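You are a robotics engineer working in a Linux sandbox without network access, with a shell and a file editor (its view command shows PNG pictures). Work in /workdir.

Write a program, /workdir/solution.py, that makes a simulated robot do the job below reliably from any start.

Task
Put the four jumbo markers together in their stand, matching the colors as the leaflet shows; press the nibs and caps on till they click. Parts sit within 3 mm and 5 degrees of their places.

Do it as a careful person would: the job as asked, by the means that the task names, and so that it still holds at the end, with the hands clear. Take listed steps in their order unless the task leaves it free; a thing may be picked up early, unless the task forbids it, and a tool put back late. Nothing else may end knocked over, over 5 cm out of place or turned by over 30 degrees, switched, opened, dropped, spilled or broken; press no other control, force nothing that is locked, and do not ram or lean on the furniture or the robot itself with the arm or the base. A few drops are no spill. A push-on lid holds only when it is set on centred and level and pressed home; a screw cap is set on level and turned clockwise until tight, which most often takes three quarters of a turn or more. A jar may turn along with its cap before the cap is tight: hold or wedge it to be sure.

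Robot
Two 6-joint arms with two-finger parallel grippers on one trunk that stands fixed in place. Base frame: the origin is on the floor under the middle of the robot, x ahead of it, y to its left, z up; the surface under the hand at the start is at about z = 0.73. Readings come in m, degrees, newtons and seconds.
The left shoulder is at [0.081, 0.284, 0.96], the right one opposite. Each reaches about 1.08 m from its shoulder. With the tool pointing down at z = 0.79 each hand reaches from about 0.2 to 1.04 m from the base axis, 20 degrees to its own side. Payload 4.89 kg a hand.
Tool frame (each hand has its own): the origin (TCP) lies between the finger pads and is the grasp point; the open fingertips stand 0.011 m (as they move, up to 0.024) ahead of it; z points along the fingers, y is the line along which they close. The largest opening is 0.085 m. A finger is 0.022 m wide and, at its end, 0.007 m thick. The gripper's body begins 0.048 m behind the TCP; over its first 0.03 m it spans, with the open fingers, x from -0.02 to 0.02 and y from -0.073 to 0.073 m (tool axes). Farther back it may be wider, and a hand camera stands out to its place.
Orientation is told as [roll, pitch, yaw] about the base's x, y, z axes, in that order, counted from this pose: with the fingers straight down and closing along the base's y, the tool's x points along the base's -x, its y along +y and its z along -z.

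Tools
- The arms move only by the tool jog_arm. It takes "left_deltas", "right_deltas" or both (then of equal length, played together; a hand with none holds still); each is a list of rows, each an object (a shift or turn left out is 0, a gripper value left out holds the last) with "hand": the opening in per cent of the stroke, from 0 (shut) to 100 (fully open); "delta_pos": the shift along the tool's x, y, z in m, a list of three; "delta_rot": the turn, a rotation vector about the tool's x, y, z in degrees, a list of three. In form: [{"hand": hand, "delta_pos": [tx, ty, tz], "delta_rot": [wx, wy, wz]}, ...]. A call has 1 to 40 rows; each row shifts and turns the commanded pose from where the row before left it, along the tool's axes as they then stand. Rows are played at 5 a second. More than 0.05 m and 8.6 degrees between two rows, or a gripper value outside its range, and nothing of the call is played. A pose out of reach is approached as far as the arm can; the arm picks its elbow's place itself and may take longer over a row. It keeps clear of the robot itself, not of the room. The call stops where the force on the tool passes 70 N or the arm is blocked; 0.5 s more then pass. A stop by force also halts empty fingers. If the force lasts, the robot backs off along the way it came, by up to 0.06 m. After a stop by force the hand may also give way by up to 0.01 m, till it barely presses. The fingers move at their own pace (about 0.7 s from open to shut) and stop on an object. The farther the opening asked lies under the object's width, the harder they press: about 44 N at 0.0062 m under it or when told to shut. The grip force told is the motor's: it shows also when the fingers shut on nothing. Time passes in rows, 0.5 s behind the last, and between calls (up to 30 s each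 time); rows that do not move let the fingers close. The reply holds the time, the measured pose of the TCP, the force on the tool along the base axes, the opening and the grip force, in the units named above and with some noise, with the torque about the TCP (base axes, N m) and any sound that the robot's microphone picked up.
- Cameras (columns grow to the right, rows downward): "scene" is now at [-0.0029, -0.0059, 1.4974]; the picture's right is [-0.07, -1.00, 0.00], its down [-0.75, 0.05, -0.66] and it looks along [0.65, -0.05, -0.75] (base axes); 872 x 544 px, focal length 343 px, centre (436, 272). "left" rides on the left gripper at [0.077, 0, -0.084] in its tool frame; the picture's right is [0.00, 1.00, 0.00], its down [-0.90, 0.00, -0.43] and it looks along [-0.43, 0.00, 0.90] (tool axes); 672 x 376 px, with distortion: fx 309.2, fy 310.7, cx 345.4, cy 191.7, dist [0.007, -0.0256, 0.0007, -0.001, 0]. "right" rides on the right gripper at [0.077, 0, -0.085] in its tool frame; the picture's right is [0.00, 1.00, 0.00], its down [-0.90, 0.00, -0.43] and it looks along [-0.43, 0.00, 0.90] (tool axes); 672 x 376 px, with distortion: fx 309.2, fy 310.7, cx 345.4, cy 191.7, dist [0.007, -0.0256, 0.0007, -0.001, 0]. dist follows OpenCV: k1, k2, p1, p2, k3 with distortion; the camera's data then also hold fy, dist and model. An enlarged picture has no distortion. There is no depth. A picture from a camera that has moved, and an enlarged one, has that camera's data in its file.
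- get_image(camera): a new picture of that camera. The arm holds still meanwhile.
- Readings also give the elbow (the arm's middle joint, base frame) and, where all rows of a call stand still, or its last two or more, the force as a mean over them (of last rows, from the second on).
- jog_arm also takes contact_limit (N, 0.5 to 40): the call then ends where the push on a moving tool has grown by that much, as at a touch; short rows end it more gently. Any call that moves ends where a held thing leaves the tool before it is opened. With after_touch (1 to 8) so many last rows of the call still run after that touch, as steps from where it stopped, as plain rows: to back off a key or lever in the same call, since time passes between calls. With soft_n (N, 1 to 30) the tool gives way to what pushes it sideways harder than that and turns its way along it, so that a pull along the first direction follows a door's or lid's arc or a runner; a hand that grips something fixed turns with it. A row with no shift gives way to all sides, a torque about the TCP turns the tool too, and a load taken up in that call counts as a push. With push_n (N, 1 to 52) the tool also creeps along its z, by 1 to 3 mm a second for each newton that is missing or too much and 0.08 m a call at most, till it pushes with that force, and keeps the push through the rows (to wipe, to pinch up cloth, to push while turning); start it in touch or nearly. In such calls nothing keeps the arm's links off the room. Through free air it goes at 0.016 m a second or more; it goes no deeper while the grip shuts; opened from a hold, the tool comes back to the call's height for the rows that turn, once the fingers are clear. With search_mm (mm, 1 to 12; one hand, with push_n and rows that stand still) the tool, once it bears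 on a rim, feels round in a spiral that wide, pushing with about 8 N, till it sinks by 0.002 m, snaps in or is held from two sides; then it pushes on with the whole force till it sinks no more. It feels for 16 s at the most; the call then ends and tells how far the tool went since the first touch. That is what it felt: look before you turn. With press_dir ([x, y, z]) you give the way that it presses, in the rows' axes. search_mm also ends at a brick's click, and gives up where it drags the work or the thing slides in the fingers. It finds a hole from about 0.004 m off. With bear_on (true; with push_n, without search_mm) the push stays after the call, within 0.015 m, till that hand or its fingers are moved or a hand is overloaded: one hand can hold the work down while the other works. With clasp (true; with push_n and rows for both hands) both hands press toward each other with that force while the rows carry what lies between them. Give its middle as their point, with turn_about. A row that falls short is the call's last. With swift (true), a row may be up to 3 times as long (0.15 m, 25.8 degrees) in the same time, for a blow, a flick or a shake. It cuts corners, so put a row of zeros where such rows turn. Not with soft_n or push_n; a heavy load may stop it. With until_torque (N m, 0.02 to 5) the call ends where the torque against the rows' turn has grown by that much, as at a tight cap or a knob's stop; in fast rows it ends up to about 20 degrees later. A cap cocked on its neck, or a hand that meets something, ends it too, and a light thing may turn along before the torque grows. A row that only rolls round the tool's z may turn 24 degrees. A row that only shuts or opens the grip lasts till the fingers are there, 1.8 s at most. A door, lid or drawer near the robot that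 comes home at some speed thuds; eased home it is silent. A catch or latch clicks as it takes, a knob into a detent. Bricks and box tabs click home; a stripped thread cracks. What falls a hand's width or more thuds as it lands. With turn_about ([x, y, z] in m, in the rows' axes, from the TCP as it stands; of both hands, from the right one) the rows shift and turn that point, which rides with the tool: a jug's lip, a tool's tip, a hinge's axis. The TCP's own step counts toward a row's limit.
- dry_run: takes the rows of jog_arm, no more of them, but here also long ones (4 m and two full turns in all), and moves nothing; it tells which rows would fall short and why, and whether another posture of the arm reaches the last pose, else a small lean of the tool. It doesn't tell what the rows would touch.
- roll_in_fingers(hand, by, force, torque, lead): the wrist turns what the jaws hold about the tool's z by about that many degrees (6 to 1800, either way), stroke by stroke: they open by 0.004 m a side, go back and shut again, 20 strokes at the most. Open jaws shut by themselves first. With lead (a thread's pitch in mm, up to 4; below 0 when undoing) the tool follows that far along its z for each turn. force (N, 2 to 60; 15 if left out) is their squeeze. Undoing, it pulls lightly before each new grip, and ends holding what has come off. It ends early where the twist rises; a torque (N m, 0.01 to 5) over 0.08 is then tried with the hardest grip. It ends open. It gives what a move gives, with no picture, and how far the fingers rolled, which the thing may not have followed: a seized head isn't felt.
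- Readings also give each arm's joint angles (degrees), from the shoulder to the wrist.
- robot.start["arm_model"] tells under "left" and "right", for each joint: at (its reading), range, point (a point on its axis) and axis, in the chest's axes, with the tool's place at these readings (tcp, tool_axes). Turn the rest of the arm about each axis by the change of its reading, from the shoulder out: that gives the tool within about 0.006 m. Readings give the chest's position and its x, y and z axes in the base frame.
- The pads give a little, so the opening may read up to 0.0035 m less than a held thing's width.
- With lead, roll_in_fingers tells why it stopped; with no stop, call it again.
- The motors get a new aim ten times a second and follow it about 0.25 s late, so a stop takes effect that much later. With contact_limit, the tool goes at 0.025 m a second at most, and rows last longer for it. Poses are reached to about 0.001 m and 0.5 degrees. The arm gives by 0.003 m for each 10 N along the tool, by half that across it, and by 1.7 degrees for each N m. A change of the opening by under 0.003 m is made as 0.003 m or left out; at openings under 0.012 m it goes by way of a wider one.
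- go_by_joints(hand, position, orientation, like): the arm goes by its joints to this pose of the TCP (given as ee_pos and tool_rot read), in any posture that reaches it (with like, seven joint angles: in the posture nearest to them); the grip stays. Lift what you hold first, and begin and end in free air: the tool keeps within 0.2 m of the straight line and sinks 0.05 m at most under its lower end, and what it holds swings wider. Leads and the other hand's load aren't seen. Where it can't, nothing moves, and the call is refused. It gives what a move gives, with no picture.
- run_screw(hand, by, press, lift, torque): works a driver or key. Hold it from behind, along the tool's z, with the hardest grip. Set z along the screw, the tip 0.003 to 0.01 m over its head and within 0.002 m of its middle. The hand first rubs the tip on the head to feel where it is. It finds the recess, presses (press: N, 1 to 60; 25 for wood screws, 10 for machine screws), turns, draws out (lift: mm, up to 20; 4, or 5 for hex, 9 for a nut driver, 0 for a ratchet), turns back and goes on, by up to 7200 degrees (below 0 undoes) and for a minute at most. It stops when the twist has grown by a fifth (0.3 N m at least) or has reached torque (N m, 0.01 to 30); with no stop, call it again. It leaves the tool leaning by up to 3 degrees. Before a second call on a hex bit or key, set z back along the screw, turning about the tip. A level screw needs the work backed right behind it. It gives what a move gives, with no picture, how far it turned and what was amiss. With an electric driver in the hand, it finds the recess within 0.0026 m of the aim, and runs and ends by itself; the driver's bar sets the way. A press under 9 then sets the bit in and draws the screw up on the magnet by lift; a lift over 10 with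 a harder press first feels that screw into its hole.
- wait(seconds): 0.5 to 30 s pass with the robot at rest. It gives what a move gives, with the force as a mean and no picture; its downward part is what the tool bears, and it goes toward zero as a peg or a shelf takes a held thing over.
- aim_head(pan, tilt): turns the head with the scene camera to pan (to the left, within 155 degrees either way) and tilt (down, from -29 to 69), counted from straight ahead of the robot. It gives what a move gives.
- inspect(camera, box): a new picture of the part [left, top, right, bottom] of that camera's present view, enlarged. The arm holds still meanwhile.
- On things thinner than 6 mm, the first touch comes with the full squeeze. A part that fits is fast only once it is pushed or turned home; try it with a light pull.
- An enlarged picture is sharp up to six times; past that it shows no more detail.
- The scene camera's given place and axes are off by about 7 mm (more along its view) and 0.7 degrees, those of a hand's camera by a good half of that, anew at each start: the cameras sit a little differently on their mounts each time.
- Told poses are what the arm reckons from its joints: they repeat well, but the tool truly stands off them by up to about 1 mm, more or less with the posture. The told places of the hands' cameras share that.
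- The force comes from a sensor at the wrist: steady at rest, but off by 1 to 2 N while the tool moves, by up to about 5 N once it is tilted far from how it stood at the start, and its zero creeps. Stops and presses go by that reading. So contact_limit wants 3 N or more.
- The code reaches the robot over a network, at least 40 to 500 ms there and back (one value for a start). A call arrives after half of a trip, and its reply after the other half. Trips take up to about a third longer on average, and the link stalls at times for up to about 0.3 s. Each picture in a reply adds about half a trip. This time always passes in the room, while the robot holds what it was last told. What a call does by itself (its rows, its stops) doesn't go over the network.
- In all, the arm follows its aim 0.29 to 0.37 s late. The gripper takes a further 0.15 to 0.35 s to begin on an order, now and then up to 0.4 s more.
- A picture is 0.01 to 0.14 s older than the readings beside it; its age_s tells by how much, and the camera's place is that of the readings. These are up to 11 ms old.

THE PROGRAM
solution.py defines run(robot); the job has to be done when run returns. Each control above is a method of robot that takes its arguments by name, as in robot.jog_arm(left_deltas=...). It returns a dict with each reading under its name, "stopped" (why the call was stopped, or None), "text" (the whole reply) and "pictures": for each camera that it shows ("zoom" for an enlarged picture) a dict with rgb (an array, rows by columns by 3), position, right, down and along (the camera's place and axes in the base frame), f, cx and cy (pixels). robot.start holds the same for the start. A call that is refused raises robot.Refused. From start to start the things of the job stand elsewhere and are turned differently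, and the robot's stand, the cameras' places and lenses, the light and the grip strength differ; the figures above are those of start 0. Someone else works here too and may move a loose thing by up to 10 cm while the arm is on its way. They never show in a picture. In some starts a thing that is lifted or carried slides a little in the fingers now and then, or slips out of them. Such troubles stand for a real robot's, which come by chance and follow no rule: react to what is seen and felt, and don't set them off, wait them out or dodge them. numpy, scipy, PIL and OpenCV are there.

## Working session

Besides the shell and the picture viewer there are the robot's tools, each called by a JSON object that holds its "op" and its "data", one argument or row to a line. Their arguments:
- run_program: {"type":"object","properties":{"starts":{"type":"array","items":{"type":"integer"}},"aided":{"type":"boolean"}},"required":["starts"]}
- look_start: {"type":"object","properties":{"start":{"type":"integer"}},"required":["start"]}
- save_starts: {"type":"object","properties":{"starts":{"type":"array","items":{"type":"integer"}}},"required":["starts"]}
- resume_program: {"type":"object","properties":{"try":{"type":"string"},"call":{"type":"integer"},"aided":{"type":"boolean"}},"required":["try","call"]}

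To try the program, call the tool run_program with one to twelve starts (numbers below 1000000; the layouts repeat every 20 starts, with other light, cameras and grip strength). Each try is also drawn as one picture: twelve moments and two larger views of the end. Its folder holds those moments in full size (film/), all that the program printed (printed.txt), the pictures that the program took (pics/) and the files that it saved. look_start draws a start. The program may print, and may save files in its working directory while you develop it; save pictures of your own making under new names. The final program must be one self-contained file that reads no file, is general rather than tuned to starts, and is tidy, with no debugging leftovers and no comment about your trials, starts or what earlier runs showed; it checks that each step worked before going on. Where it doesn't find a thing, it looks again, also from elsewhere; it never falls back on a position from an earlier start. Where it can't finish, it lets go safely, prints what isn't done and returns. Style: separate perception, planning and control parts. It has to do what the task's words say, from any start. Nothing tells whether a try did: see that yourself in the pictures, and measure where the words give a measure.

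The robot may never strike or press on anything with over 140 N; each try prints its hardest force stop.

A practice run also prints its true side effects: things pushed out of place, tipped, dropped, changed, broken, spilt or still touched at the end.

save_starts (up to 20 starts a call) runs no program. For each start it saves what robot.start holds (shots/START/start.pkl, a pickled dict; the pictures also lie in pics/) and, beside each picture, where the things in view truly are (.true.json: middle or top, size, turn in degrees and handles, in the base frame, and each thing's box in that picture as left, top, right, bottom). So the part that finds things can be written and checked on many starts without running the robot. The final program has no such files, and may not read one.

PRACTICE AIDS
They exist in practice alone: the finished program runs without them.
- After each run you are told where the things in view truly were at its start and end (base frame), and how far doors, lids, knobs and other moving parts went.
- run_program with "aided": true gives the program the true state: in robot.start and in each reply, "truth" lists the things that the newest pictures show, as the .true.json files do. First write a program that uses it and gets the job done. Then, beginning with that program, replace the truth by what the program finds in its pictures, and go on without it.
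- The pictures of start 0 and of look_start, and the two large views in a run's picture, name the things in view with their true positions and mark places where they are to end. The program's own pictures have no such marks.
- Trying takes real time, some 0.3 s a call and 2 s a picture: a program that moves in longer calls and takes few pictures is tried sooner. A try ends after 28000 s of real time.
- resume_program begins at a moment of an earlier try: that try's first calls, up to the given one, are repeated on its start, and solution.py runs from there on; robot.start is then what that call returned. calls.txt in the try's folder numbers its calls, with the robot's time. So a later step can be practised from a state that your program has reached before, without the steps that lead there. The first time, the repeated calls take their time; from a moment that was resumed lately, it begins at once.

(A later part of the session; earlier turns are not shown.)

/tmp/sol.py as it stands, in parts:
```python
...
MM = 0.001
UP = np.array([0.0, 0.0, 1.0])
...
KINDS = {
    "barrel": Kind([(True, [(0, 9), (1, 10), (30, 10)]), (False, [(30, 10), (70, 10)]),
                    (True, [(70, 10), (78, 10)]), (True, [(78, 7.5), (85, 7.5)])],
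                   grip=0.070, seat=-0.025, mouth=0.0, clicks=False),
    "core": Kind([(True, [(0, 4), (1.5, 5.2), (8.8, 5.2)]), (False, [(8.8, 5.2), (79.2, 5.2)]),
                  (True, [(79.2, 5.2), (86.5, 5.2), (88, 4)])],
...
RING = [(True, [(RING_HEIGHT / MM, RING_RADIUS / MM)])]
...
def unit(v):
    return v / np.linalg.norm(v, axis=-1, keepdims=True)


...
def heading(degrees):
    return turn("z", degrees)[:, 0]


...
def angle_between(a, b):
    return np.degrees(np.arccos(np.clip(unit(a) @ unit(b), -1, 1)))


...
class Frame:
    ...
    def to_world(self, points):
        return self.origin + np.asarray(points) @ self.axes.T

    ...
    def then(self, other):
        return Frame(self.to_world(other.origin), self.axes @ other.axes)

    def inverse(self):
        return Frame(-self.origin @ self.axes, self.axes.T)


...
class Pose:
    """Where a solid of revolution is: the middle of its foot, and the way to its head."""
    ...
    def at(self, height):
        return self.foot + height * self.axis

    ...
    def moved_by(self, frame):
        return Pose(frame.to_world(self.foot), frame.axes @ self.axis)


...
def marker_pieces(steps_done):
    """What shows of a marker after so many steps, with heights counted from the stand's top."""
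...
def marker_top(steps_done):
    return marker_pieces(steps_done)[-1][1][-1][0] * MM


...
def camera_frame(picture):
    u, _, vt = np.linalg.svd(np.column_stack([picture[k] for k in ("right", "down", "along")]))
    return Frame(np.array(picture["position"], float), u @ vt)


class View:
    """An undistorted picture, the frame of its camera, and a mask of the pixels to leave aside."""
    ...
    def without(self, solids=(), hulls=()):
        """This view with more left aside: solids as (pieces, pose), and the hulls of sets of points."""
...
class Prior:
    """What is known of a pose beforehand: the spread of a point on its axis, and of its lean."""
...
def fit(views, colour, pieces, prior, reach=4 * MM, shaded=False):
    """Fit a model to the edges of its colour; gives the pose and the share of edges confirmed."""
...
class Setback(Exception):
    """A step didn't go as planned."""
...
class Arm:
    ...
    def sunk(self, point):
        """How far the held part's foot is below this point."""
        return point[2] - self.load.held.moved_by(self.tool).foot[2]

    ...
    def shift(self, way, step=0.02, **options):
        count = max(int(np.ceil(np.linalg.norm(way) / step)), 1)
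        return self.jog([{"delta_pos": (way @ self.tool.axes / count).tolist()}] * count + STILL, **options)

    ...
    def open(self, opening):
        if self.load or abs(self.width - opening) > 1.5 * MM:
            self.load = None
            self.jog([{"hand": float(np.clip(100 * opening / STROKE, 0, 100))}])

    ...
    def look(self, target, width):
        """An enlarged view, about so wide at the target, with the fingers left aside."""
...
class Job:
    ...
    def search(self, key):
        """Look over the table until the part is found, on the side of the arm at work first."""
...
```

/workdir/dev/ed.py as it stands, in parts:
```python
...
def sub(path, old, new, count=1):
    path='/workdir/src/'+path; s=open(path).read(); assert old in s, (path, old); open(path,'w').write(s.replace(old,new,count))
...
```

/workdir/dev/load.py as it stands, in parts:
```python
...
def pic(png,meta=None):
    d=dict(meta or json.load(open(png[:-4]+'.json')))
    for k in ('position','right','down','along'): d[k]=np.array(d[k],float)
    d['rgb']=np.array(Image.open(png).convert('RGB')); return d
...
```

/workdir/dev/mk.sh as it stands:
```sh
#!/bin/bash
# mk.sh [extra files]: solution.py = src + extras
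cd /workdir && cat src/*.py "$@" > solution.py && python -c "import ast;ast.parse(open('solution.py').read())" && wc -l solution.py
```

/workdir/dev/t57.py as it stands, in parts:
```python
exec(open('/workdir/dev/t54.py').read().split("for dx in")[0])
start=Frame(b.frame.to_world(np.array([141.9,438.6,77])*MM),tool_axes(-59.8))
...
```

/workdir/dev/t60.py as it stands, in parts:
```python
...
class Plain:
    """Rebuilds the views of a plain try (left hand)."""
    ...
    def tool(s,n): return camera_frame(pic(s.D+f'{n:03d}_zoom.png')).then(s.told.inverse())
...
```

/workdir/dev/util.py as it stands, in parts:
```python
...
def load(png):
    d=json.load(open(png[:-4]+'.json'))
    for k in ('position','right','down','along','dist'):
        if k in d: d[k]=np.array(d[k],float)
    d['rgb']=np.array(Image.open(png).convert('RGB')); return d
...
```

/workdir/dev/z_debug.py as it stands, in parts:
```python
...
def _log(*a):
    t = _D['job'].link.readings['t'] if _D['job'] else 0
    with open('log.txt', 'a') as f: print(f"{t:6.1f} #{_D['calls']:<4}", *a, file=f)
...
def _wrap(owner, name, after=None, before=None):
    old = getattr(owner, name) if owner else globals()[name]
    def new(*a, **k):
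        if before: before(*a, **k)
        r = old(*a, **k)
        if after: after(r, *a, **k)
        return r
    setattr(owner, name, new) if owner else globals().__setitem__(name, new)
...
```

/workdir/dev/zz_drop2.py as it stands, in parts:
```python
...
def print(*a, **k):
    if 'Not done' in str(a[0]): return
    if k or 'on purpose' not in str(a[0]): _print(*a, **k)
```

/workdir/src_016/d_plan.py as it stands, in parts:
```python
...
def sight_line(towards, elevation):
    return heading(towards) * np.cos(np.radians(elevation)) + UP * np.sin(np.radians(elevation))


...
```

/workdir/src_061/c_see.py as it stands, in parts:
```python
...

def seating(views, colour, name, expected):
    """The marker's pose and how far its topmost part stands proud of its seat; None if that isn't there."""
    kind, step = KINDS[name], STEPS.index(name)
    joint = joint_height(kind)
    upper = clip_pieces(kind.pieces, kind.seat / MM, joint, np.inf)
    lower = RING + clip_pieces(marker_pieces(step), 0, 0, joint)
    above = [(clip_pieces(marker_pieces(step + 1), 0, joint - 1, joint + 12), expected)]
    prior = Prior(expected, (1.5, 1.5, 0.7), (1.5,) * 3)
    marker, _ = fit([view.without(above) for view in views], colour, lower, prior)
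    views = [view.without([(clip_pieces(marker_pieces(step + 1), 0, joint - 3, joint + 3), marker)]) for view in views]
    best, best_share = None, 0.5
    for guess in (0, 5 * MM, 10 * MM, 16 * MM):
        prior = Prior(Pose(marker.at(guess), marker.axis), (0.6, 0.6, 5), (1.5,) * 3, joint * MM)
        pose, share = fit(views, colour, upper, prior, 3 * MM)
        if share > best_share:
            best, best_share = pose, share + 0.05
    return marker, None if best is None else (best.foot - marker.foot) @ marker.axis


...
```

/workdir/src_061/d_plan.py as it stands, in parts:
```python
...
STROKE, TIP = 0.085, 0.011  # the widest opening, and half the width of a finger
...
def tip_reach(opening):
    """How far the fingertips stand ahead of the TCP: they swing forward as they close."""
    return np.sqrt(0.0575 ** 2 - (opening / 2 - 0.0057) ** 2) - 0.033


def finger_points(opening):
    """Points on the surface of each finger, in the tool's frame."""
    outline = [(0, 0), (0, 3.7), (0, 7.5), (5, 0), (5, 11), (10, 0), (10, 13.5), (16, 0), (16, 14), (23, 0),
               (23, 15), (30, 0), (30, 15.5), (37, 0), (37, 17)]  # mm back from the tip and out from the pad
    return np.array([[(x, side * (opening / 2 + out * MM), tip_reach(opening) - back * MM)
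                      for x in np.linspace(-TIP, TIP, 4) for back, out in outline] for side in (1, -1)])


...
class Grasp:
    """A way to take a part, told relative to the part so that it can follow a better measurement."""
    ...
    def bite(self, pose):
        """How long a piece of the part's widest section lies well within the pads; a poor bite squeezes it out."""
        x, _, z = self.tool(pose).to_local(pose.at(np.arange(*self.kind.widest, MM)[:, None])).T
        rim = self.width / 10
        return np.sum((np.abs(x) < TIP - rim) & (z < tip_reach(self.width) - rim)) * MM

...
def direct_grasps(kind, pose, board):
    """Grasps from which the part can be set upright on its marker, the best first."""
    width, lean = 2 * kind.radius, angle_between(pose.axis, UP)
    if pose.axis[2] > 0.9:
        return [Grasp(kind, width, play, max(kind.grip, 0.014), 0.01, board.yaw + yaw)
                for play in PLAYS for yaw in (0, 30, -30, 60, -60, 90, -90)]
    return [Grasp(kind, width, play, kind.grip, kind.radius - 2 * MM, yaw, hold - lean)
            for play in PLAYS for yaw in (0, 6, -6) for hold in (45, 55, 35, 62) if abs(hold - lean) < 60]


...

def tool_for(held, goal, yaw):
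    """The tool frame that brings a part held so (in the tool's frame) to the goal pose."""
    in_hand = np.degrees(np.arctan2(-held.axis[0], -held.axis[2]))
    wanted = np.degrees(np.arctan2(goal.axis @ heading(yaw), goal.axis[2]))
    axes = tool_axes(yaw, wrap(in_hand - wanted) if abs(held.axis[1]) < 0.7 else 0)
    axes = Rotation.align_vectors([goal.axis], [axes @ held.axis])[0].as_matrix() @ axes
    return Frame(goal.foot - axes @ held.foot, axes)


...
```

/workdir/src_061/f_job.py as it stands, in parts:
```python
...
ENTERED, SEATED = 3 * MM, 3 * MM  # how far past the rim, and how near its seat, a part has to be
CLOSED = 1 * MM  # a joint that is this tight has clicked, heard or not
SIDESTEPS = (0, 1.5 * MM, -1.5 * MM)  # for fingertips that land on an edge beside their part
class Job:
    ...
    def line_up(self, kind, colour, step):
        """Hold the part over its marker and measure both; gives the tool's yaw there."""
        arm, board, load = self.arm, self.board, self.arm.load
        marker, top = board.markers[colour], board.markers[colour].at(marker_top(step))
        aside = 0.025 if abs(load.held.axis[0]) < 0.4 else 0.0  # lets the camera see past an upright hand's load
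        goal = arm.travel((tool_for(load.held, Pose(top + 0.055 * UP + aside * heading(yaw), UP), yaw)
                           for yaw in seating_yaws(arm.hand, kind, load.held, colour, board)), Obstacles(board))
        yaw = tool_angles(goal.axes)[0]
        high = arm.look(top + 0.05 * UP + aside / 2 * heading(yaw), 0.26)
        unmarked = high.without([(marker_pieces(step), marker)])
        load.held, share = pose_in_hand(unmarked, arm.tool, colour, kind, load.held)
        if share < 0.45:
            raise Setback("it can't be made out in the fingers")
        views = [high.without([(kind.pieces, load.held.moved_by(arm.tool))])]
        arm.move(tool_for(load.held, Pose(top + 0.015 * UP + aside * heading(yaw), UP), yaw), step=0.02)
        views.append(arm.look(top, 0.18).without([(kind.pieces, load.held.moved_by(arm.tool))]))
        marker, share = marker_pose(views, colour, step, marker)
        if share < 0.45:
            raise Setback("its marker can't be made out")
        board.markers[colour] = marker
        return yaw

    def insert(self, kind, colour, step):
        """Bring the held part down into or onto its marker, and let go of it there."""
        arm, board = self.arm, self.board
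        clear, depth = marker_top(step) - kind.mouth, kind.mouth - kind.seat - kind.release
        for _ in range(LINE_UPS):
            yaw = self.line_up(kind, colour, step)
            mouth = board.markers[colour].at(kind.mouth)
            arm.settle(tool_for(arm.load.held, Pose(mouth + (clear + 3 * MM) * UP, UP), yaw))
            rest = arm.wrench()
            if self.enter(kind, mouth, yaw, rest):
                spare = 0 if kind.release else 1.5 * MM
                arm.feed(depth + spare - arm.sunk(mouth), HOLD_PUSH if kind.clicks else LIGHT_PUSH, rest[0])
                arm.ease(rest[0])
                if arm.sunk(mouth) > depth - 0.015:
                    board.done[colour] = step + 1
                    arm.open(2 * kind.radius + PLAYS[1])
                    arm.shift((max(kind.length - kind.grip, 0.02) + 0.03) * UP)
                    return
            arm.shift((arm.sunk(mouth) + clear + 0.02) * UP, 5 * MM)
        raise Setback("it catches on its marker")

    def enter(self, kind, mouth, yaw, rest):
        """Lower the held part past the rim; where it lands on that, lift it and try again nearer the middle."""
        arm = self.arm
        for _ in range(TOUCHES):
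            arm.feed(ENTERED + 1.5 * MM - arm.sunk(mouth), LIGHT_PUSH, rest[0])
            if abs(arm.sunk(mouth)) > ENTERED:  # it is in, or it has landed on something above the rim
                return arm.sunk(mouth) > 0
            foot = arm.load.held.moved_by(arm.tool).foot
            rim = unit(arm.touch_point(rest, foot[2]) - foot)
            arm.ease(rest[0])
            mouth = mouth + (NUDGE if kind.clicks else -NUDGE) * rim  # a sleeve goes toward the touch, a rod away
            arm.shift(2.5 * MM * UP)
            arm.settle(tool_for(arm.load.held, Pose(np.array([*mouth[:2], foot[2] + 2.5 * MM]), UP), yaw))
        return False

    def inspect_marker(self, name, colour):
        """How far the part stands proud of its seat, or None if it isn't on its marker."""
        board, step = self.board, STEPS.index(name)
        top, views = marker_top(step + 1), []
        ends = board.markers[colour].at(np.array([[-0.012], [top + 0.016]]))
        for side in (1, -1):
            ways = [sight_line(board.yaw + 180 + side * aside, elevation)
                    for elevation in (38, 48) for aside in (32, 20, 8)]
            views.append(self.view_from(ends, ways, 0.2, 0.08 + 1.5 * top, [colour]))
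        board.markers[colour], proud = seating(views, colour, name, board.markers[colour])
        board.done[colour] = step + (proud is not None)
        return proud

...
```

```bash
cd /workdir && python - <<'E'
import sys; sys.path.insert(0,'/workdir/dev')
from ed import *
sub('d_plan.py','''    width, lean = 2 * kind.radius, angle_between(pose.axis, UP)
    if pose.axis[2] > 0.9:''','''    def height(hold):  # a steep hold takes a sleeve higher up, to keep the fingertips above its foot
        return kind.grip + kind.clicks * depth * max(np.tan(np.radians(hold)) - 1, 0)

    width, depth, lean = 2 * kind.radius, kind.radius - 2 * MM, angle_between(pose.axis, UP)
    if pose.axis[2] > 0.9:''')
sub('d_plan.py','Grasp(kind, width, play, kind.grip, kind.radius - 2 * MM, yaw, hold - lean)','Grasp(kind, width, play, height(hold), depth, yaw, hold - lean)')
sub('d_plan.py','''def tool_for(held, goal, yaw):''','''def overhang(kind, held):
    """How far the pads reach past the foot of a part held so, where they would pinch what it goes onto."""
    depths = np.arange(0, 0.02, MM / 2)
    x, _, z = held.at(-depths[:, None]).T
    return depths[(np.abs(x) < TIP) & (z < tip_reach(2 * kind.radius))].max(initial=0)


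def tool_for(held, goal, yaw):''')
sub('c_see.py','''def seating(views, colour, name, expected):''','''def has_risen(view, colour, steps_done, marker, rise):
    """Whether a marker shows better about so much higher up than where it stood."""
    def share(height):
        prior = Prior(Pose(marker.at(height), marker.axis), (2, 2, 1.5), (1.5,) * 3, marker_top(steps_done) / 2)
        return fit([view], colour, marker_pieces(steps_done)[len(RING):], prior, shaded=True)[1]
    return share(rise) > max(share(0), 0.45)


def seating(views, colour, name, expected):''')
sub('f_job.py','''CLOSED = 1 * MM''','''OVERHANG = 3 * MM  # how far the pads may reach past a sleeve's foot
TRIAL_LIFT = 11 * MM  # leaves a marker that comes along well within its hole
CLOSED = 1 * MM''')
sub('f_job.py','''            raise Setback("it can't be made out in the fingers")
''','''            raise Setback("it can't be made out in the fingers")
        if kind.clicks and overhang(kind, load.held) > OVERHANG:
            raise Setback("it sits too deep between the fingers")
''')
sub('f_job.py','''            if self.enter(kind, mouth, yaw, rest):
''','''            if self.enter(kind, mouth, yaw, rest) or kind.clicks and self.clings(kind, colour, step, mouth):
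''')
sub('f_job.py','''    def inspect_marker(self, name, colour):''','''    def clings(self, kind, colour, step, mouth):
        """Lift a sleeve that has caught a little way; tells whether its marker comes along with it."""
        arm = self.arm
        arm.shift((arm.sunk(mouth) + TRIAL_LIFT) * UP, 5 * MM)
        view = arm.look(mouth, 0.18).without([(kind.pieces, arm.load.held.moved_by(arm.tool))])
        return has_risen(view, colour, step, self.board.markers[colour], TRIAL_LIFT + MM)

    def inspect_marker(self, name, colour):''')
E
dev/mk.sh; python dev/lint.py; ls dev/zz_*; for f in dev/zz_nib*.py dev/zz_res*.py dev/zz_skip*.py; do [ -f $f ] && echo "## $f" && cat $f; done
cat > dev/t62.py <<'E'
from t60 import *
P=Plain('/workdir/runs/061_start614',614); b=P.board; k=KINDS['nib']
held=Pose(np.array([2.6,-0.2,20.2])*MM,unit(np.array([-53.,-0.2,-21.8])))
print('overhang blue',overhang(k,held)*1000,'green',overhang(k,Pose(np.array([2.3,.3,21.5])*MM,unit(np.array([-47,-.3,-32.8]))))*1000,'yellow',overhang(k,Pose(np.array([.2,-.5,27.3])*MM,unit(np.array([-38.3,.7,-42.6]))))*1000)
for name in('nib','cap'):
    kk=KINDS[name]; pose=Pose(np.array([0.5,0,0.757]),heading(0))
    print(name,[(round(90+g.tilt),round(g.height*1000,1),round(overhang(kk,g.held(pose,g.tool(pose)))*1000,1),round(g.bite(pose)*1000)) for g in direct_grasps(kk,pose,b)[:4]])
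    pose=Pose(np.array([0.5,0,0.747]),UP); g=direct_grasps(kk,pose,b)[0]; print(' standing',overhang(kk,g.held(pose,g.tool(pose)))*1000)
    for el in (-30,-15,15,30,45,60):
        pose=Pose(np.array([0.5,0,0.757]),sight_line(0,el)); print(' el',el,[(round(90-el+g.tilt),round(overhang(kk,g.held(pose,g.tool(pose)))*1000,1)) for g in direct_grasps(kk,pose,b)[:4]])
D='/workdir/runs/063_start614/pics/'
for f in sorted(glob.glob(D+'*_left.png')):
    q=pic(f); t=camera_frame(q).then(P.told.inverse()); w=held.moved_by(t)
    v=View(q,t.then(P.mount),P.gains).without([(k.pieces,w)],hulls=t.to_world(finger_points(0.02)))
    m=b.markers['blue']; up=(w.foot[2]-m.at(k.mouth)[2])*1000
    sh=[fit([v],'blue',marker_pieces(2)[1:],Prior(Pose(m.at(h),m.axis),(2,2,1.5),(1.5,)*3,marker_top(2)/2),shaded=True)[1] for h in (0,0.012)]
    if up>6: print(f[-12:],'foot over mouth %.1f'%up,np.round(sh,2).tolist(),has_risen(v,'blue',2,m,0.012))
E
cd dev && python t62.py
```

```text
1999 solution.py
0 long
dev/zz_cloth.py
dev/zz_drop.py
dev/zz_drop2.py
dev/zz_heap.py
dev/zz_probe614.py
dev/zz_resume.py
dev/zz_short.py
## dev/zz_resume.py


# ---------------- dev: take over a half-done job
_DONE = dict(pink=2, yellow=1, green=2, blue=2)
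_find = Job.find_board
def _find_board(self):
    _find(self)
    for c, n in _DONE.items():
        self.board.done[c] = n
        self.home |= {(s, c) for s in STEPS[:n]}
Job.find_board = _find_board
_assemble = Job.assemble
def _asm(self, name, colour, attempt):
    if name == "core" and attempt < 1: _assemble(self, name, colour, attempt)
    else: raise KeyboardInterrupt
Job.assemble = _asm
_run2 = run
def run(robot):
    pics = {c: robot.get_image(camera=c)["pictures"][c] for c in ("left", "right", "scene")}
    robot.start.update(robot.wait(seconds=0.5)); robot.start["pictures"] = pics
    try: _run2(robot)
    except KeyboardInterrupt: pass
cal 22 0.052053075093332415 [666.8 -94.8 777.6]
overhang blue 9.000000000000002 green 4.500000000000001 yellow 0.0
nib [(45, 12.0, np.float64(0.0), 11), (55, np.float64(15.4), np.float64(0.0), 11), (35, 12.0, np.float64(0.0), 11), (62, np.float64(19.0), np.float64(0.0), 13)]
 standing 0.0
 el -30 [(62, np.float64(0.0)), (62, np.float64(0.0)), (62, np.float64(0.0)), (62, np.float64(0.0))]
 el -15 [(55, np.float64(0.0)), (62, np.float64(0.0)), (55, np.float64(0.0)), (62, np.float64(0.0))]
 el 15 [(45, np.float64(0.0)), (55, np.float64(0.0)), (35, np.float64(0.0)), (62, np.float64(0.0))]
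 el 30 [(45, np.float64(0.0)), (55, np.float64(0.0)), (35, np.float64(0.0)), (62, np.float64(0.0))]
 el 45 [(45, np.float64(0.0)), (55, np.float64(0.0)), (35, np.float64(0.0)), (62, np.float64(0.0))]
 el 60 [(45, np.float64(0.0)), (55, np.float64(0.0)), (35, np.float64(0.0)), (62, np.float64(0.0))]
cap [(45, 18.0, np.float64(0.0), 11), (55, np.float64(21.4), np.float64(0.0), 11), (35, 18.0, np.float64(0.0), 11), (62, np.float64(25.0), np.float64(0.0), 13)]
 standing 0.0
 el -30 [(62, np.float64(0.0)), (62, np.float64(0.0)), (62, np.float64(0.0)), (62, np.float64(0.0))]
 el -15 [(55, np.float64(0.0)), (62, np.float64(0.0)), (55, np.float64(0.0)), (62, np.float64(0.0))]
 el 15 [(45, np.float64(0.0)), (55, np.float64(0.0)), (35, np.float64(0.0)), (62, np.float64(0.0))]
 el 30 [(45, np.float64(0.0)), (55, np.float64(0.0)), (35, np.float64(0.0)), (62, np.float64(0.0))]
 el 45 [(45, np.float64(0.0)), (55, np.float64(0.0)), (35, np.float64(0.0)), (62, np.float64(0.0))]
 el 60 [(45, np.float64(0.0)), (55, np.float64(0.0)), (35, np.float64(0.0)), (62, np.float64(0.0))]
548_left.png foot over mouth 13.9 [0.84, 0.09] False
550_left.png foot over mouth 12.0 [0.81, 0.06] False
552_left.png foot over mouth 10.1 [0.79, 0.14] False
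554_left.png foot over mouth 8.2 [0.77, 0.0] False
556_left.png foot over mouth 6.1 [0.73, 0.0] False
597_left.png foot over mouth 6.5 [0.17, 0.7] True
599_left.png foot over mouth 8.6 [0.17, 0.74] True
601_left.png foot over mouth 10.3 [0.22, 0.71] True
603_left.png foot over mouth 12.3 [0.19, 0.73] True
605_left.png foot over mouth 14.2 [0.2, 0.71] True
607_left.png foot over mouth 16.2 [0.19, 0.71] True
```

```bash
cd /workdir && python - <<'E'
import sys; sys.path.insert(0,'/workdir/dev')
from ed import *
sub('f_job.py','''        arm.shift((arm.sunk(mouth) + TRIAL_LIFT) * UP, 5 * MM)
''','''        arm.shift(TRIAL_LIFT * UP, 5 * MM)
''')
sub('f_job.py','self.board.markers[colour], TRIAL_LIFT + MM)','self.board.markers[colour], BACK_OFF + TRIAL_LIFT)')
sub('f_job.py','''TRIAL_LIFT = 11 * MM  # leaves a marker that comes along well within its hole
''','''BACK_OFF = 2.5 * MM  # after each touch on a rim
TRIAL_LIFT = 9 * MM  # leaves a marker that comes along well within its hole
''')
sub('f_job.py','arm.shift(2.5 * MM * UP)','arm.shift(BACK_OFF * UP)')
sub('f_job.py','foot[2] + 2.5 * MM]','foot[2] + BACK_OFF]')
sub('f_job.py','''"""Lift a sleeve that has caught a little way; tells whether its marker comes along with it."""''','''"""Raise a sleeve a little from where it caught; tells whether its marker comes along with it."""''')
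E
cat > dev/zz_steep.py <<'E'


# ---------------- dev: force steep (and some deliberately low) holds
_X = dict(col=None, att=0)
_dg = direct_grasps
def direct_grasps(kind, pose, board):
    gs = _dg(kind, pose, board)
    if not kind.clicks or pose.axis[2] > 0.9 or _X['att']: return gs
    lean = angle_between(pose.axis, UP); want = 55 if _X['col'] == 'blue' else 62
    gs = sorted(gs, key=lambda g: abs(g.tilt + lean - want) > 1)
    if _X['col'] in ('yellow', 'green'):
        gs = [replace(g, height=9.5 * MM) if abs(g.tilt + lean - 62) < 1 else g for g in gs]
    return gs
_asm0 = Job.assemble
def _asm(self, name, colour, attempt):
    global OVERHANG
    _X.update(col=colour, att=attempt); OVERHANG = 1 if colour == 'green' else 3 * MM
    _asm0(self, name, colour, attempt)
Job.assemble = _asm
_wrap(None, 'overhang', lambda r, *a: _log(' overhang %.1f' % (r * 1000)))
_wrap(None, 'has_risen', lambda r, *a: _log(' has_risen', r))
E
dev/mk.sh dev/z_debug.py dev/zz_steep.py; sed -n '/def insert/,/def inspect_marker/p' src/f_job.py
```

```text
2135 solution.py
    def insert(self, kind, colour, step):
        """Bring the held part down into or onto its marker, and let go of it there."""
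        arm, board = self.arm, self.board
        clear, depth = marker_top(step) - kind.mouth, kind.mouth - kind.seat - kind.release
        for _ in range(LINE_UPS):
            yaw = self.line_up(kind, colour, step)
            mouth = board.markers[colour].at(kind.mouth)
            arm.settle(tool_for(arm.load.held, Pose(mouth + (clear + 3 * MM) * UP, UP), yaw))
            rest = arm.wrench()
            if self.enter(kind, mouth, yaw, rest) or kind.clicks and self.clings(kind, colour, step, mouth):
                spare = 0 if kind.release else 1.5 * MM
                arm.feed(depth + spare - arm.sunk(mouth), HOLD_PUSH if kind.clicks else LIGHT_PUSH, rest[0])
                arm.ease(rest[0])
                if arm.sunk(mouth) > depth - 0.015:
                    board.done[colour] = step + 1
                    arm.open(2 * kind.radius + PLAYS[1])
                    arm.shift((max(kind.length - kind.grip, 0.02) + 0.03) * UP)
                    return
            arm.shift((arm.sunk(mouth) + clear + 0.02) * UP, 5 * MM)
        raise Setback("it catches on its marker")

    def enter(self, kind, mouth, yaw, rest):
        """Lower the held part past the rim; where it lands on that, lift it and try again nearer the middle."""
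        arm = self.arm
        for _ in range(TOUCHES):
            arm.feed(ENTERED + 1.5 * MM - arm.sunk(mouth), LIGHT_PUSH, rest[0])
            if abs(arm.sunk(mouth)) > ENTERED:  # it is in, or it has landed on something above the rim
                return arm.sunk(mouth) > 0
            foot = arm.load.held.moved_by(arm.tool).foot
            rim = unit(arm.touch_point(rest, foot[2]) - foot)
            arm.ease(rest[0])
            mouth = mouth + (NUDGE if kind.clicks else -NUDGE) * rim  # a sleeve goes toward the touch, a rod away
            arm.shift(BACK_OFF * UP)
            arm.settle(tool_for(arm.load.held, Pose(np.array([*mouth[:2], foot[2] + BACK_OFF]), UP), yaw))
        return False

    def clings(self, kind, colour, step, mouth):
        """Raise a sleeve a little from where it caught; tells whether its marker comes along with it."""
        arm = self.arm
        arm.shift(TRIAL_LIFT * UP, 5 * MM)
        view = arm.look(mouth, 0.18).without([(kind.pieces, arm.load.held.moved_by(arm.tool))])
        return has_risen(view, colour, step, self.board.markers[colour], BACK_OFF + TRIAL_LIFT)

    def inspect_marker(self, name, colour):
```

{"op": "run_program", "data": {
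  "starts": [614,720,726,733],
  "aided": true
}}

```text
start 614: the program ran to its end; ended at 1389 s after 944 calls; force stops 0; side effects: none; picture: runs/064_start614/film.png
truly, at the start (base frame, m): pink jumbo barrel middle [0.735, 0.178, 0.789], turned -90.0 degrees; pink ink core middle [0.735, -0.424, 0.791], turned -90.0 degrees; yellow jumbo barrel middle [0.735, 0.066, 0.789], turned -90.0 degrees; yellow ink core middle [0.735, -0.256, 0.791], turned -90.0 degrees; green jumbo barrel middle [0.735, 0.234, 0.789], turned -90.0 degrees; green ink core middle [0.735, -0.368, 0.791], turned -90.0 degrees; blue jumbo barrel middle [0.735, 0.122, 0.789], turned -90.0 degrees; blue ink core middle [0.735, -0.312, 0.791], turned -90.0 degrees; pink jumbo nib middle [0.554, 0.11, 0.757], turned 19.0 degrees; pink jumbo cap middle [0.579, -0.24, 0.757], turned 9.0 degrees; yellow jumbo nib middle [0.521, 0.248, 0.757], turned 13.0 degrees; yellow jumbo cap middle [0.549, -0.416, 0.757], turned 25.0 degrees; green jumbo nib middle [0.825, 0.183, 0.74], turned -81.0 degrees; green jumbo cap middle [0.682, -0.4, 0.757], turned 90.0 degrees; blue jumbo nib middle [0.656, 0.316, 0.74], turned 93.0 degrees; blue jumbo cap middle [0.52, -0.459, 0.757], turned 32.0 degrees
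truly, at the end (base frame, m): pink jumbo barrel middle [0.664, -0.011, 0.794], turned -90.0 degrees; pink ink core middle [0.665, -0.011, 0.804], turned -93.0 degrees; yellow jumbo barrel middle [0.664, -0.067, 0.794], turned -90.0 degrees; yellow ink core middle [0.665, -0.067, 0.804], turned -90.0 degrees; green jumbo barrel middle [0.665, -0.123, 0.794], turned -91.0 degrees; green ink core middle [0.665, -0.123, 0.804], turned -88.0 degrees; blue jumbo barrel middle [0.665, -0.178, 0.794], turned -90.0 degrees; blue ink core middle [0.664, -0.178, 0.804], turned -89.0 degrees; pink jumbo nib middle [0.664, -0.011, 0.854], turned 171.0 degrees; pink jumbo cap middle [0.664, -0.011, 0.871], turned 166.0 degrees; yellow jumbo nib middle [0.664, -0.067, 0.854], turned 171.0 degrees; yellow jumbo cap middle [0.664, -0.067, 0.871], turned 170.0 degrees; green jumbo nib middle [0.665, -0.123, 0.854], turned 153.0 degrees; green jumbo cap middle [0.665, -0.123, 0.871], turned 166.0 degrees; blue jumbo nib middle [0.665, -0.178, 0.854], turned -179.0 degrees; blue jumbo cap middle [0.665, -0.178, 0.871], turned -167.0 degrees
yellow nib: it sits too deep between the fingers
yellow cap: it slipped out of the fingers
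All four markers are put together.

start 720: the program ran to its end; ended at 1399 s after 1009 calls; force stops 0; side effects: none; picture: runs/064_start720/film.png
truly, at the start (base frame, m): pink jumbo barrel middle [0.735, 0.278, 0.789], turned -90.0 degrees; pink ink core middle [0.735, -0.324, 0.791], turned -90.0 degrees; yellow jumbo barrel middle [0.735, 0.166, 0.789], turned -90.0 degrees; yellow ink core middle [0.735, -0.156, 0.791], turned -90.0 degrees; green jumbo barrel middle [0.735, 0.334, 0.789], turned -90.0 degrees; green ink core middle [0.735, -0.268, 0.791], turned -90.0 degrees; blue jumbo barrel middle [0.735, 0.222, 0.789], turned -90.0 degrees; blue ink core middle [0.735, -0.212, 0.791], turned -90.0 degrees; pink jumbo nib middle [0.64, 0.354, 0.757], turned 17.0 degrees; pink jumbo cap middle [0.661, -0.18, 0.757], turned 69.0 degrees; yellow jumbo nib middle [0.51, 0.251, 0.757], turned 63.0 degrees; yellow jumbo cap middle [0.684, -0.268, 0.757], turned 82.0 degrees; green jumbo nib middle [0.858, 0.325, 0.74], turned -158.0 degrees; green jumbo cap middle [0.677, -0.423, 0.74], turned 51.0 degrees; blue jumbo nib middle [0.685, 0.399, 0.74], turned 63.0 degrees; blue jumbo cap middle [0.697, -0.233, 0.757], turned 78.0 degrees
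truly, at the end (base frame, m): pink jumbo barrel middle [0.664, 0.09, 0.794], turned -90.0 degrees; yellow jumbo barrel middle [0.664, 0.033, 0.794], turned -90.0 degrees; yellow ink core middle [0.665, 0.033, 0.804], turned -92.0 degrees; green jumbo barrel middle [0.665, -0.022, 0.794], turned -92.0 degrees; blue jumbo barrel middle [0.665, -0.079, 0.794], turned -90.0 degrees; pink jumbo nib middle [0.664, 0.09, 0.854], turned -33.0 degrees; pink jumbo cap middle [0.664, 0.09, 0.871], turned -170.0 degrees; yellow jumbo nib middle [0.664, 0.033, 0.854], turned -171.0 degrees; yellow jumbo cap middle [0.664, 0.033, 0.871], turned 170.0 degrees; green jumbo nib middle [0.665, -0.022, 0.854], turned 128.0 degrees; green jumbo cap middle [0.665, -0.022, 0.871], turned -180.0 degrees; blue jumbo nib middle [0.665, -0.079, 0.854], turned -170.0 degrees; blue jumbo cap middle [0.665, -0.079, 0.871], turned 72.0 degrees
yellow nib: it sits too deep between the fingers
blue nib: it isn't where it was seen before
yellow cap: it sits too deep between the fingers
blue cap: it isn't where it was seen before
All four markers are put together.

start 726: the program ran to its end; ended at 1382 s after 897 calls; force stops 0; side effects: none; picture: runs/064_start726/film.png
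truly, at the start (base frame, m): pink jumbo barrel middle [0.635, 0.178, 0.789], turned -90.0 degrees; pink ink core middle [0.635, -0.424, 0.791], turned -90.0 degrees; yellow jumbo barrel middle [0.635, 0.066, 0.789], turned -90.0 degrees; yellow ink core middle [0.635, -0.256, 0.791], turned -90.0 degrees; green jumbo barrel middle [0.635, 0.234, 0.789], turned -90.0 degrees; green ink core middle [0.635, -0.368, 0.791], turned -90.0 degrees; blue jumbo barrel middle [0.635, 0.122, 0.789], turned -90.0 degrees; blue ink core middle [0.635, -0.312, 0.791], turned -90.0 degrees; pink jumbo nib middle [0.585, 0.24, 0.757], turned -158.0 degrees; pink jumbo cap middle [0.481, -0.222, 0.757], turned -31.0 degrees; yellow jumbo nib middle [0.427, -0.199, 0.757], turned -78.0 degrees; yellow jumbo cap middle [0.674, -0.49, 0.74], turned -92.0 degrees; green jumbo nib middle [0.575, 0.093, 0.757], turned -121.0 degrees; green jumbo cap middle [0.528, -0.37, 0.757], turned -46.0 degrees; blue jumbo nib middle [0.553, 0.258, 0.757], turned -42.0 degrees; blue jumbo cap middle [0.559, -0.511, 0.74], turned 95.0 degrees
truly, at the end (base frame, m): pink jumbo barrel middle [0.565, -0.012, 0.794], turned -82.0 degrees; yellow jumbo barrel middle [0.565, -0.066, 0.794], turned -89.0 degrees; yellow ink core middle [0.564, -0.066, 0.804], turned -90.0 degrees; green jumbo barrel middle [0.565, -0.122, 0.794], turned -90.0 degrees; green ink core middle [0.565, -0.123, 0.804], turned -91.0 degrees; blue jumbo barrel middle [0.564, -0.179, 0.794], turned -90.0 degrees; blue ink core middle [0.564, -0.18, 0.804], turned -88.0 degrees; pink jumbo nib middle [0.565, -0.012, 0.854], turned 171.0 degrees; pink jumbo cap middle [0.565, -0.012, 0.871], turned 9.0 degrees; yellow jumbo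 nib middle [0.565, -0.066, 0.854], turned 177.0 degrees; yellow jumbo cap middle [0.565, -0.066, 0.871], turned 47.0 degrees; green jumbo nib middle [0.565, -0.122, 0.854], turned 170.0 degrees; green jumbo cap middle [0.565, -0.122, 0.871], turned 164.0 degrees; blue jumbo nib middle [0.564, -0.179, 0.854], turned 170.0 degrees; blue jumbo cap middle [0.564, -0.179, 0.871], turned 180.0 degrees
yellow nib: it sits too deep between the fingers
pink cap: it isn't where it was seen before
All four markers are put together.

start 733: the program ran to its end; ended at 1512 s after 1071 calls; force stops 0; side effects: none; picture: runs/064_start733/film.png
truly, at the start (base frame, m): pink jumbo barrel middle [0.685, 0.278, 0.789], turned -90.0 degrees; pink ink core middle [0.685, -0.324, 0.791], turned -90.0 degrees; yellow jumbo barrel middle [0.685, 0.166, 0.789], turned -90.0 degrees; yellow ink core middle [0.685, -0.156, 0.791], turned -90.0 degrees; green jumbo barrel middle [0.685, 0.334, 0.789], turned -90.0 degrees; green ink core middle [0.685, -0.268, 0.791], turned -90.0 degrees; blue jumbo barrel middle [0.685, 0.222, 0.789], turned -90.0 degrees; blue ink core middle [0.685, -0.212, 0.791], turned -90.0 degrees; pink jumbo nib middle [0.514, 0.216, 0.757], turned 162.0 degrees; pink jumbo cap middle [0.558, 0.077, 0.757], turned 2.0 degrees; yellow jumbo nib middle [0.592, 0.182, 0.757], turned 101.0 degrees; yellow jumbo cap middle [0.498, -0.292, 0.757], turned -68.0 degrees; green jumbo nib middle [0.575, 0.306, 0.757], turned -100.0 degrees; green jumbo cap middle [0.702, -0.397, 0.74], turned -48.0 degrees; blue jumbo nib middle [0.717, 0.237, 0.757], turned -117.0 degrees; blue jumbo cap middle [0.627, -0.416, 0.74], turned 138.0 degrees
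truly, at the end (base frame, m): pink jumbo barrel middle [0.615, 0.089, 0.794], turned -90.0 degrees; yellow jumbo barrel middle [0.614, 0.034, 0.794], turned -90.0 degrees; yellow ink core middle [0.614, 0.034, 0.804], turned -90.0 degrees; green jumbo barrel middle [0.615, -0.023, 0.794], turned -84.0 degrees; green ink core middle [0.615, -0.024, 0.804], turned -88.0 degrees; blue jumbo barrel middle [0.615, -0.078, 0.794], turned -90.0 degrees; blue ink core middle [0.614, -0.078, 0.804], turned -87.0 degrees; pink jumbo nib middle [0.615, 0.089, 0.854], turned -171.0 degrees; pink jumbo cap middle [0.615, 0.089, 0.871], turned 165.0 degrees; yellow jumbo nib middle [0.614, 0.034, 0.854], turned -172.0 degrees; yellow jumbo cap middle [0.614, 0.034, 0.871], turned 165.0 degrees; green jumbo nib middle [0.615, -0.023, 0.854], turned 173.0 degrees; green jumbo cap middle [0.615, -0.023, 0.871], turned -103.0 degrees; blue jumbo nib middle [0.615, -0.078, 0.854], turned 153.0 degrees; blue jumbo cap middle [0.615, -0.078, 0.871], turned -180.0 degrees
yellow nib: it sits too deep between the fingers
yellow cap: it sits too deep between the fingers
All four markers are put together.
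```

```bash
cd /workdir && dev/mk.sh && python - <<'E'
import glob,re
for f in sorted(glob.glob('/workdir/runs/064_*/log.txt')):
    print(f.split('/')[-2]); out=None
    for l in open(f):
        m=re.search(r'== (\w+) (\w+) (\d)',l)
        if m:
            if out: print('  ',out)
            out=f'{m[1]} {m[2]} {m[3]}:' if m[2] in('nib','cap') else None
        elif out:
            m=re.search(r' pick \w+ .* h (\d+) .* tilt (-?\d+)',l)
            if m: out+=f' h{m[1]} hold{90+int(m[2])}'
            m=re.search(r'overhang (\S+)',l)
            if m: out+=f' ov{m[1]}'
            if ' rim ' in l: out+=' r'
            m=re.search(r'has_risen (\S+)',l)
            if m: out+=f' RISEN={m[1]}'
            if 'top press' in l: out+=' TOP'
            m=re.search(r'proud (\S+)',l)
            if m: out+=f' p{m[1]}'
            if 'SETBACK' in l: out+=' !'+l.split('SETBACK')[1].strip()[:22]
    print('  ',out)
E
```

```text
2000 solution.py
064_start614
   pink nib 0: h19 hold62 ov0.0 p0.41
   yellow nib 0: h10 hold62 ov4.0 !it sits too deep betwe
   green nib 0: h10 hold61 ov6.5 p1.88 TOP p0.8
   blue nib 0: h15 hold55 ov0.0 p0.57
   yellow nib 1: pNone h12 hold45 ov0.0 p0.52
   pink cap 0: h25 hold62 ov0.0 p0.73
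   yellow cap 0: h10 hold62 !it slipped out of the 
   green cap 0: h16 hold90 h10 hold62 ov4.0 r r r r r RISEN=True p1.99 TOP p0.7
   blue cap 0: h21 hold55 ov0.0 p0.9
   yellow cap 1: pNone h18 hold45 ov0.0 p0.6
064_start720
   pink nib 0: h19 hold62 ov0.0 p0.45
   yellow nib 0: h10 hold62 ov6.0 !it sits too deep betwe
   green nib 0: h10 hold62 ov4.5 p1.7 TOP p0.52
   blue nib 0: h24 hold45 !it isn't where it was 
   yellow nib 1: pNone h12 hold45 ov0.0 p0.46
   blue nib 1: pNone h12 hold45 ov0.0 p0.58
   pink cap 0: h25 hold62 ov0.0 p0.68
   yellow cap 0: h32 hold45 h10 hold62 ov4.5 !it sits too deep betwe
   green cap 0: h10 hold62 ov4.0 p1.83 TOP p0.82
   blue cap 0: h16 hold90 !it isn't where it was 
   yellow cap 1: pNone h18 hold45 ov0.0 p0.66
   blue cap 1: pNone h16 hold115 h18 hold45 ov0.0 p0.86
064_start726
   yellow nib 0: h10 hold62 ov3.5 !it sits too deep betwe
   pink nib 0: h18 hold90 h19 hold62 ov0.0 p0.44
   green nib 0: h10 hold62 ov3.5 p1.72 TOP p0.4
   blue nib 0: h15 hold55 ov0.0 p0.52
   yellow nib 1: pNone h12 hold45 ov0.0 p0.62
   pink cap 0: h25 hold62 !it isn't where it was 
   yellow cap 0: h16 hold90 h10 hold62 ov1.0 p1.87 TOP p0.84
   green cap 0: h10 hold62 ov2.0 p1.99 TOP p0.74
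   blue cap 0: h21 hold55 ov0.0 p0.73
   pink cap 1: pNone h18 hold45 ov0.0 p0.67
064_start733
   pink nib 0: h19 hold62 ov0.0 p0.38
   yellow nib 0: h10 hold62 ov6.0 !it sits too deep betwe
   green nib 0: h10 hold62 ov6.0 r r r r r RISEN=True p1.7 TOP p0.4
   blue nib 0: h0 hold45 h15 hold55 ov0.0 p0.49
   yellow nib 1: pNone h12 hold45 ov0.0 r p0.55
   pink cap 0: h16 hold65 h25 hold62 ov0.0 p0.45
   yellow cap 0: h10 hold62 ov6.5 !it sits too deep betwe
   green cap 0: h10 hold62 ov3.0 r r r r r RISEN=True p2.09 TOP p1.04
   blue cap 0: h21 hold55 ov0.0 p0.91
   yellow cap 1: pNone h18 hold45 ov0.0 p0.57
```

```bash
cd /workdir && dev/mk.sh && python dev/lint.py && rm -rf src_065 && cp -r src src_065 && md5sum solution.py && diff <(cat src_060/*.py) solution.py
```

```text
2000 solution.py
0 long
fb13ac00665e8ab7635c2e100057096d  solution.py
680a681,688
> def has_risen(view, colour, steps_done, marker, rise):
>     """Whether a marker shows better about so much higher up than where it stood."""
>     def share(height):
>         prior = Prior(Pose(marker.at(height), marker.axis), (2, 2, 1.5), (1.5,) * 3, marker_top(steps_done) / 2)
>         return fit([view], colour, marker_pieces(steps_done)[len(RING):], prior, shaded=True)[1]
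>     return share(rise) > max(share(0), 0.45)
> 
> 
1076c1084,1087
<     width, lean = 2 * kind.radius, angle_between(pose.axis, UP)
---
>     def height(hold):  # a steep hold takes a sleeve higher up, to keep the fingertips above its foot
>         return kind.grip + kind.clicks * depth * max(np.tan(np.radians(hold)) - 1, 0)
> 
>     width, depth, lean = 2 * kind.radius, kind.radius - 2 * MM, angle_between(pose.axis, UP)
1080c1091
<     return [Grasp(kind, width, play, kind.grip, kind.radius - 2 * MM, yaw, hold - lean)
---
>     return [Grasp(kind, width, play, height(hold), depth, yaw, hold - lean)
1100a1112,1118
> def overhang(kind, held):
>     """How far the pads reach past the foot of a part held so, where they would pinch what it goes onto."""
>     depths = np.arange(0, 0.02, MM / 2)
>     x, _, z = held.at(-depths[:, None]).T
>     return depths[(np.abs(x) < TIP) & (z < tip_reach(2 * kind.radius))].max(initial=0)
> 
> 
1498a1517,1519
> OVERHANG = 3 * MM  # how far the pads may reach past a sleeve's foot
> BACK_OFF = 2.5 * MM  # after each touch on a rim
> TRIAL_LIFT = 9 * MM  # leaves a marker that comes along well within its hole
1873a1895,1896
>         if kind.clicks and overhang(kind, load.held) > OVERHANG:
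>             raise Setback("it sits too deep between the fingers")
1892c1915
<             if self.enter(kind, mouth, yaw, rest):
---
>             if self.enter(kind, mouth, yaw, rest) or kind.clicks and self.clings(kind, colour, step, mouth):
1915,1916c1938,1939
<             arm.shift(2.5 * MM * UP)
<             arm.settle(tool_for(arm.load.held, Pose(np.array([*mouth[:2], foot[2] + 2.5 * MM]), UP), yaw))
---
>             arm.shift(BACK_OFF * UP)
>             arm.settle(tool_for(arm.load.held, Pose(np.array([*mouth[:2], foot[2] + BACK_OFF]), UP), yaw))
1917a1941,1947
> 
>     def clings(self, kind, colour, step, mouth):
>         """Raise a sleeve a little from where it caught; tells whether its marker comes along with it."""
>         arm = self.arm
>         arm.shift(TRIAL_LIFT * UP, 5 * MM)
>         view = arm.look(mouth, 0.18).without([(kind.pieces, arm.load.held.moved_by(arm.tool))])
>         return has_risen(view, colour, step, self.board.markers[colour], BACK_OFF + TRIAL_LIFT)
```

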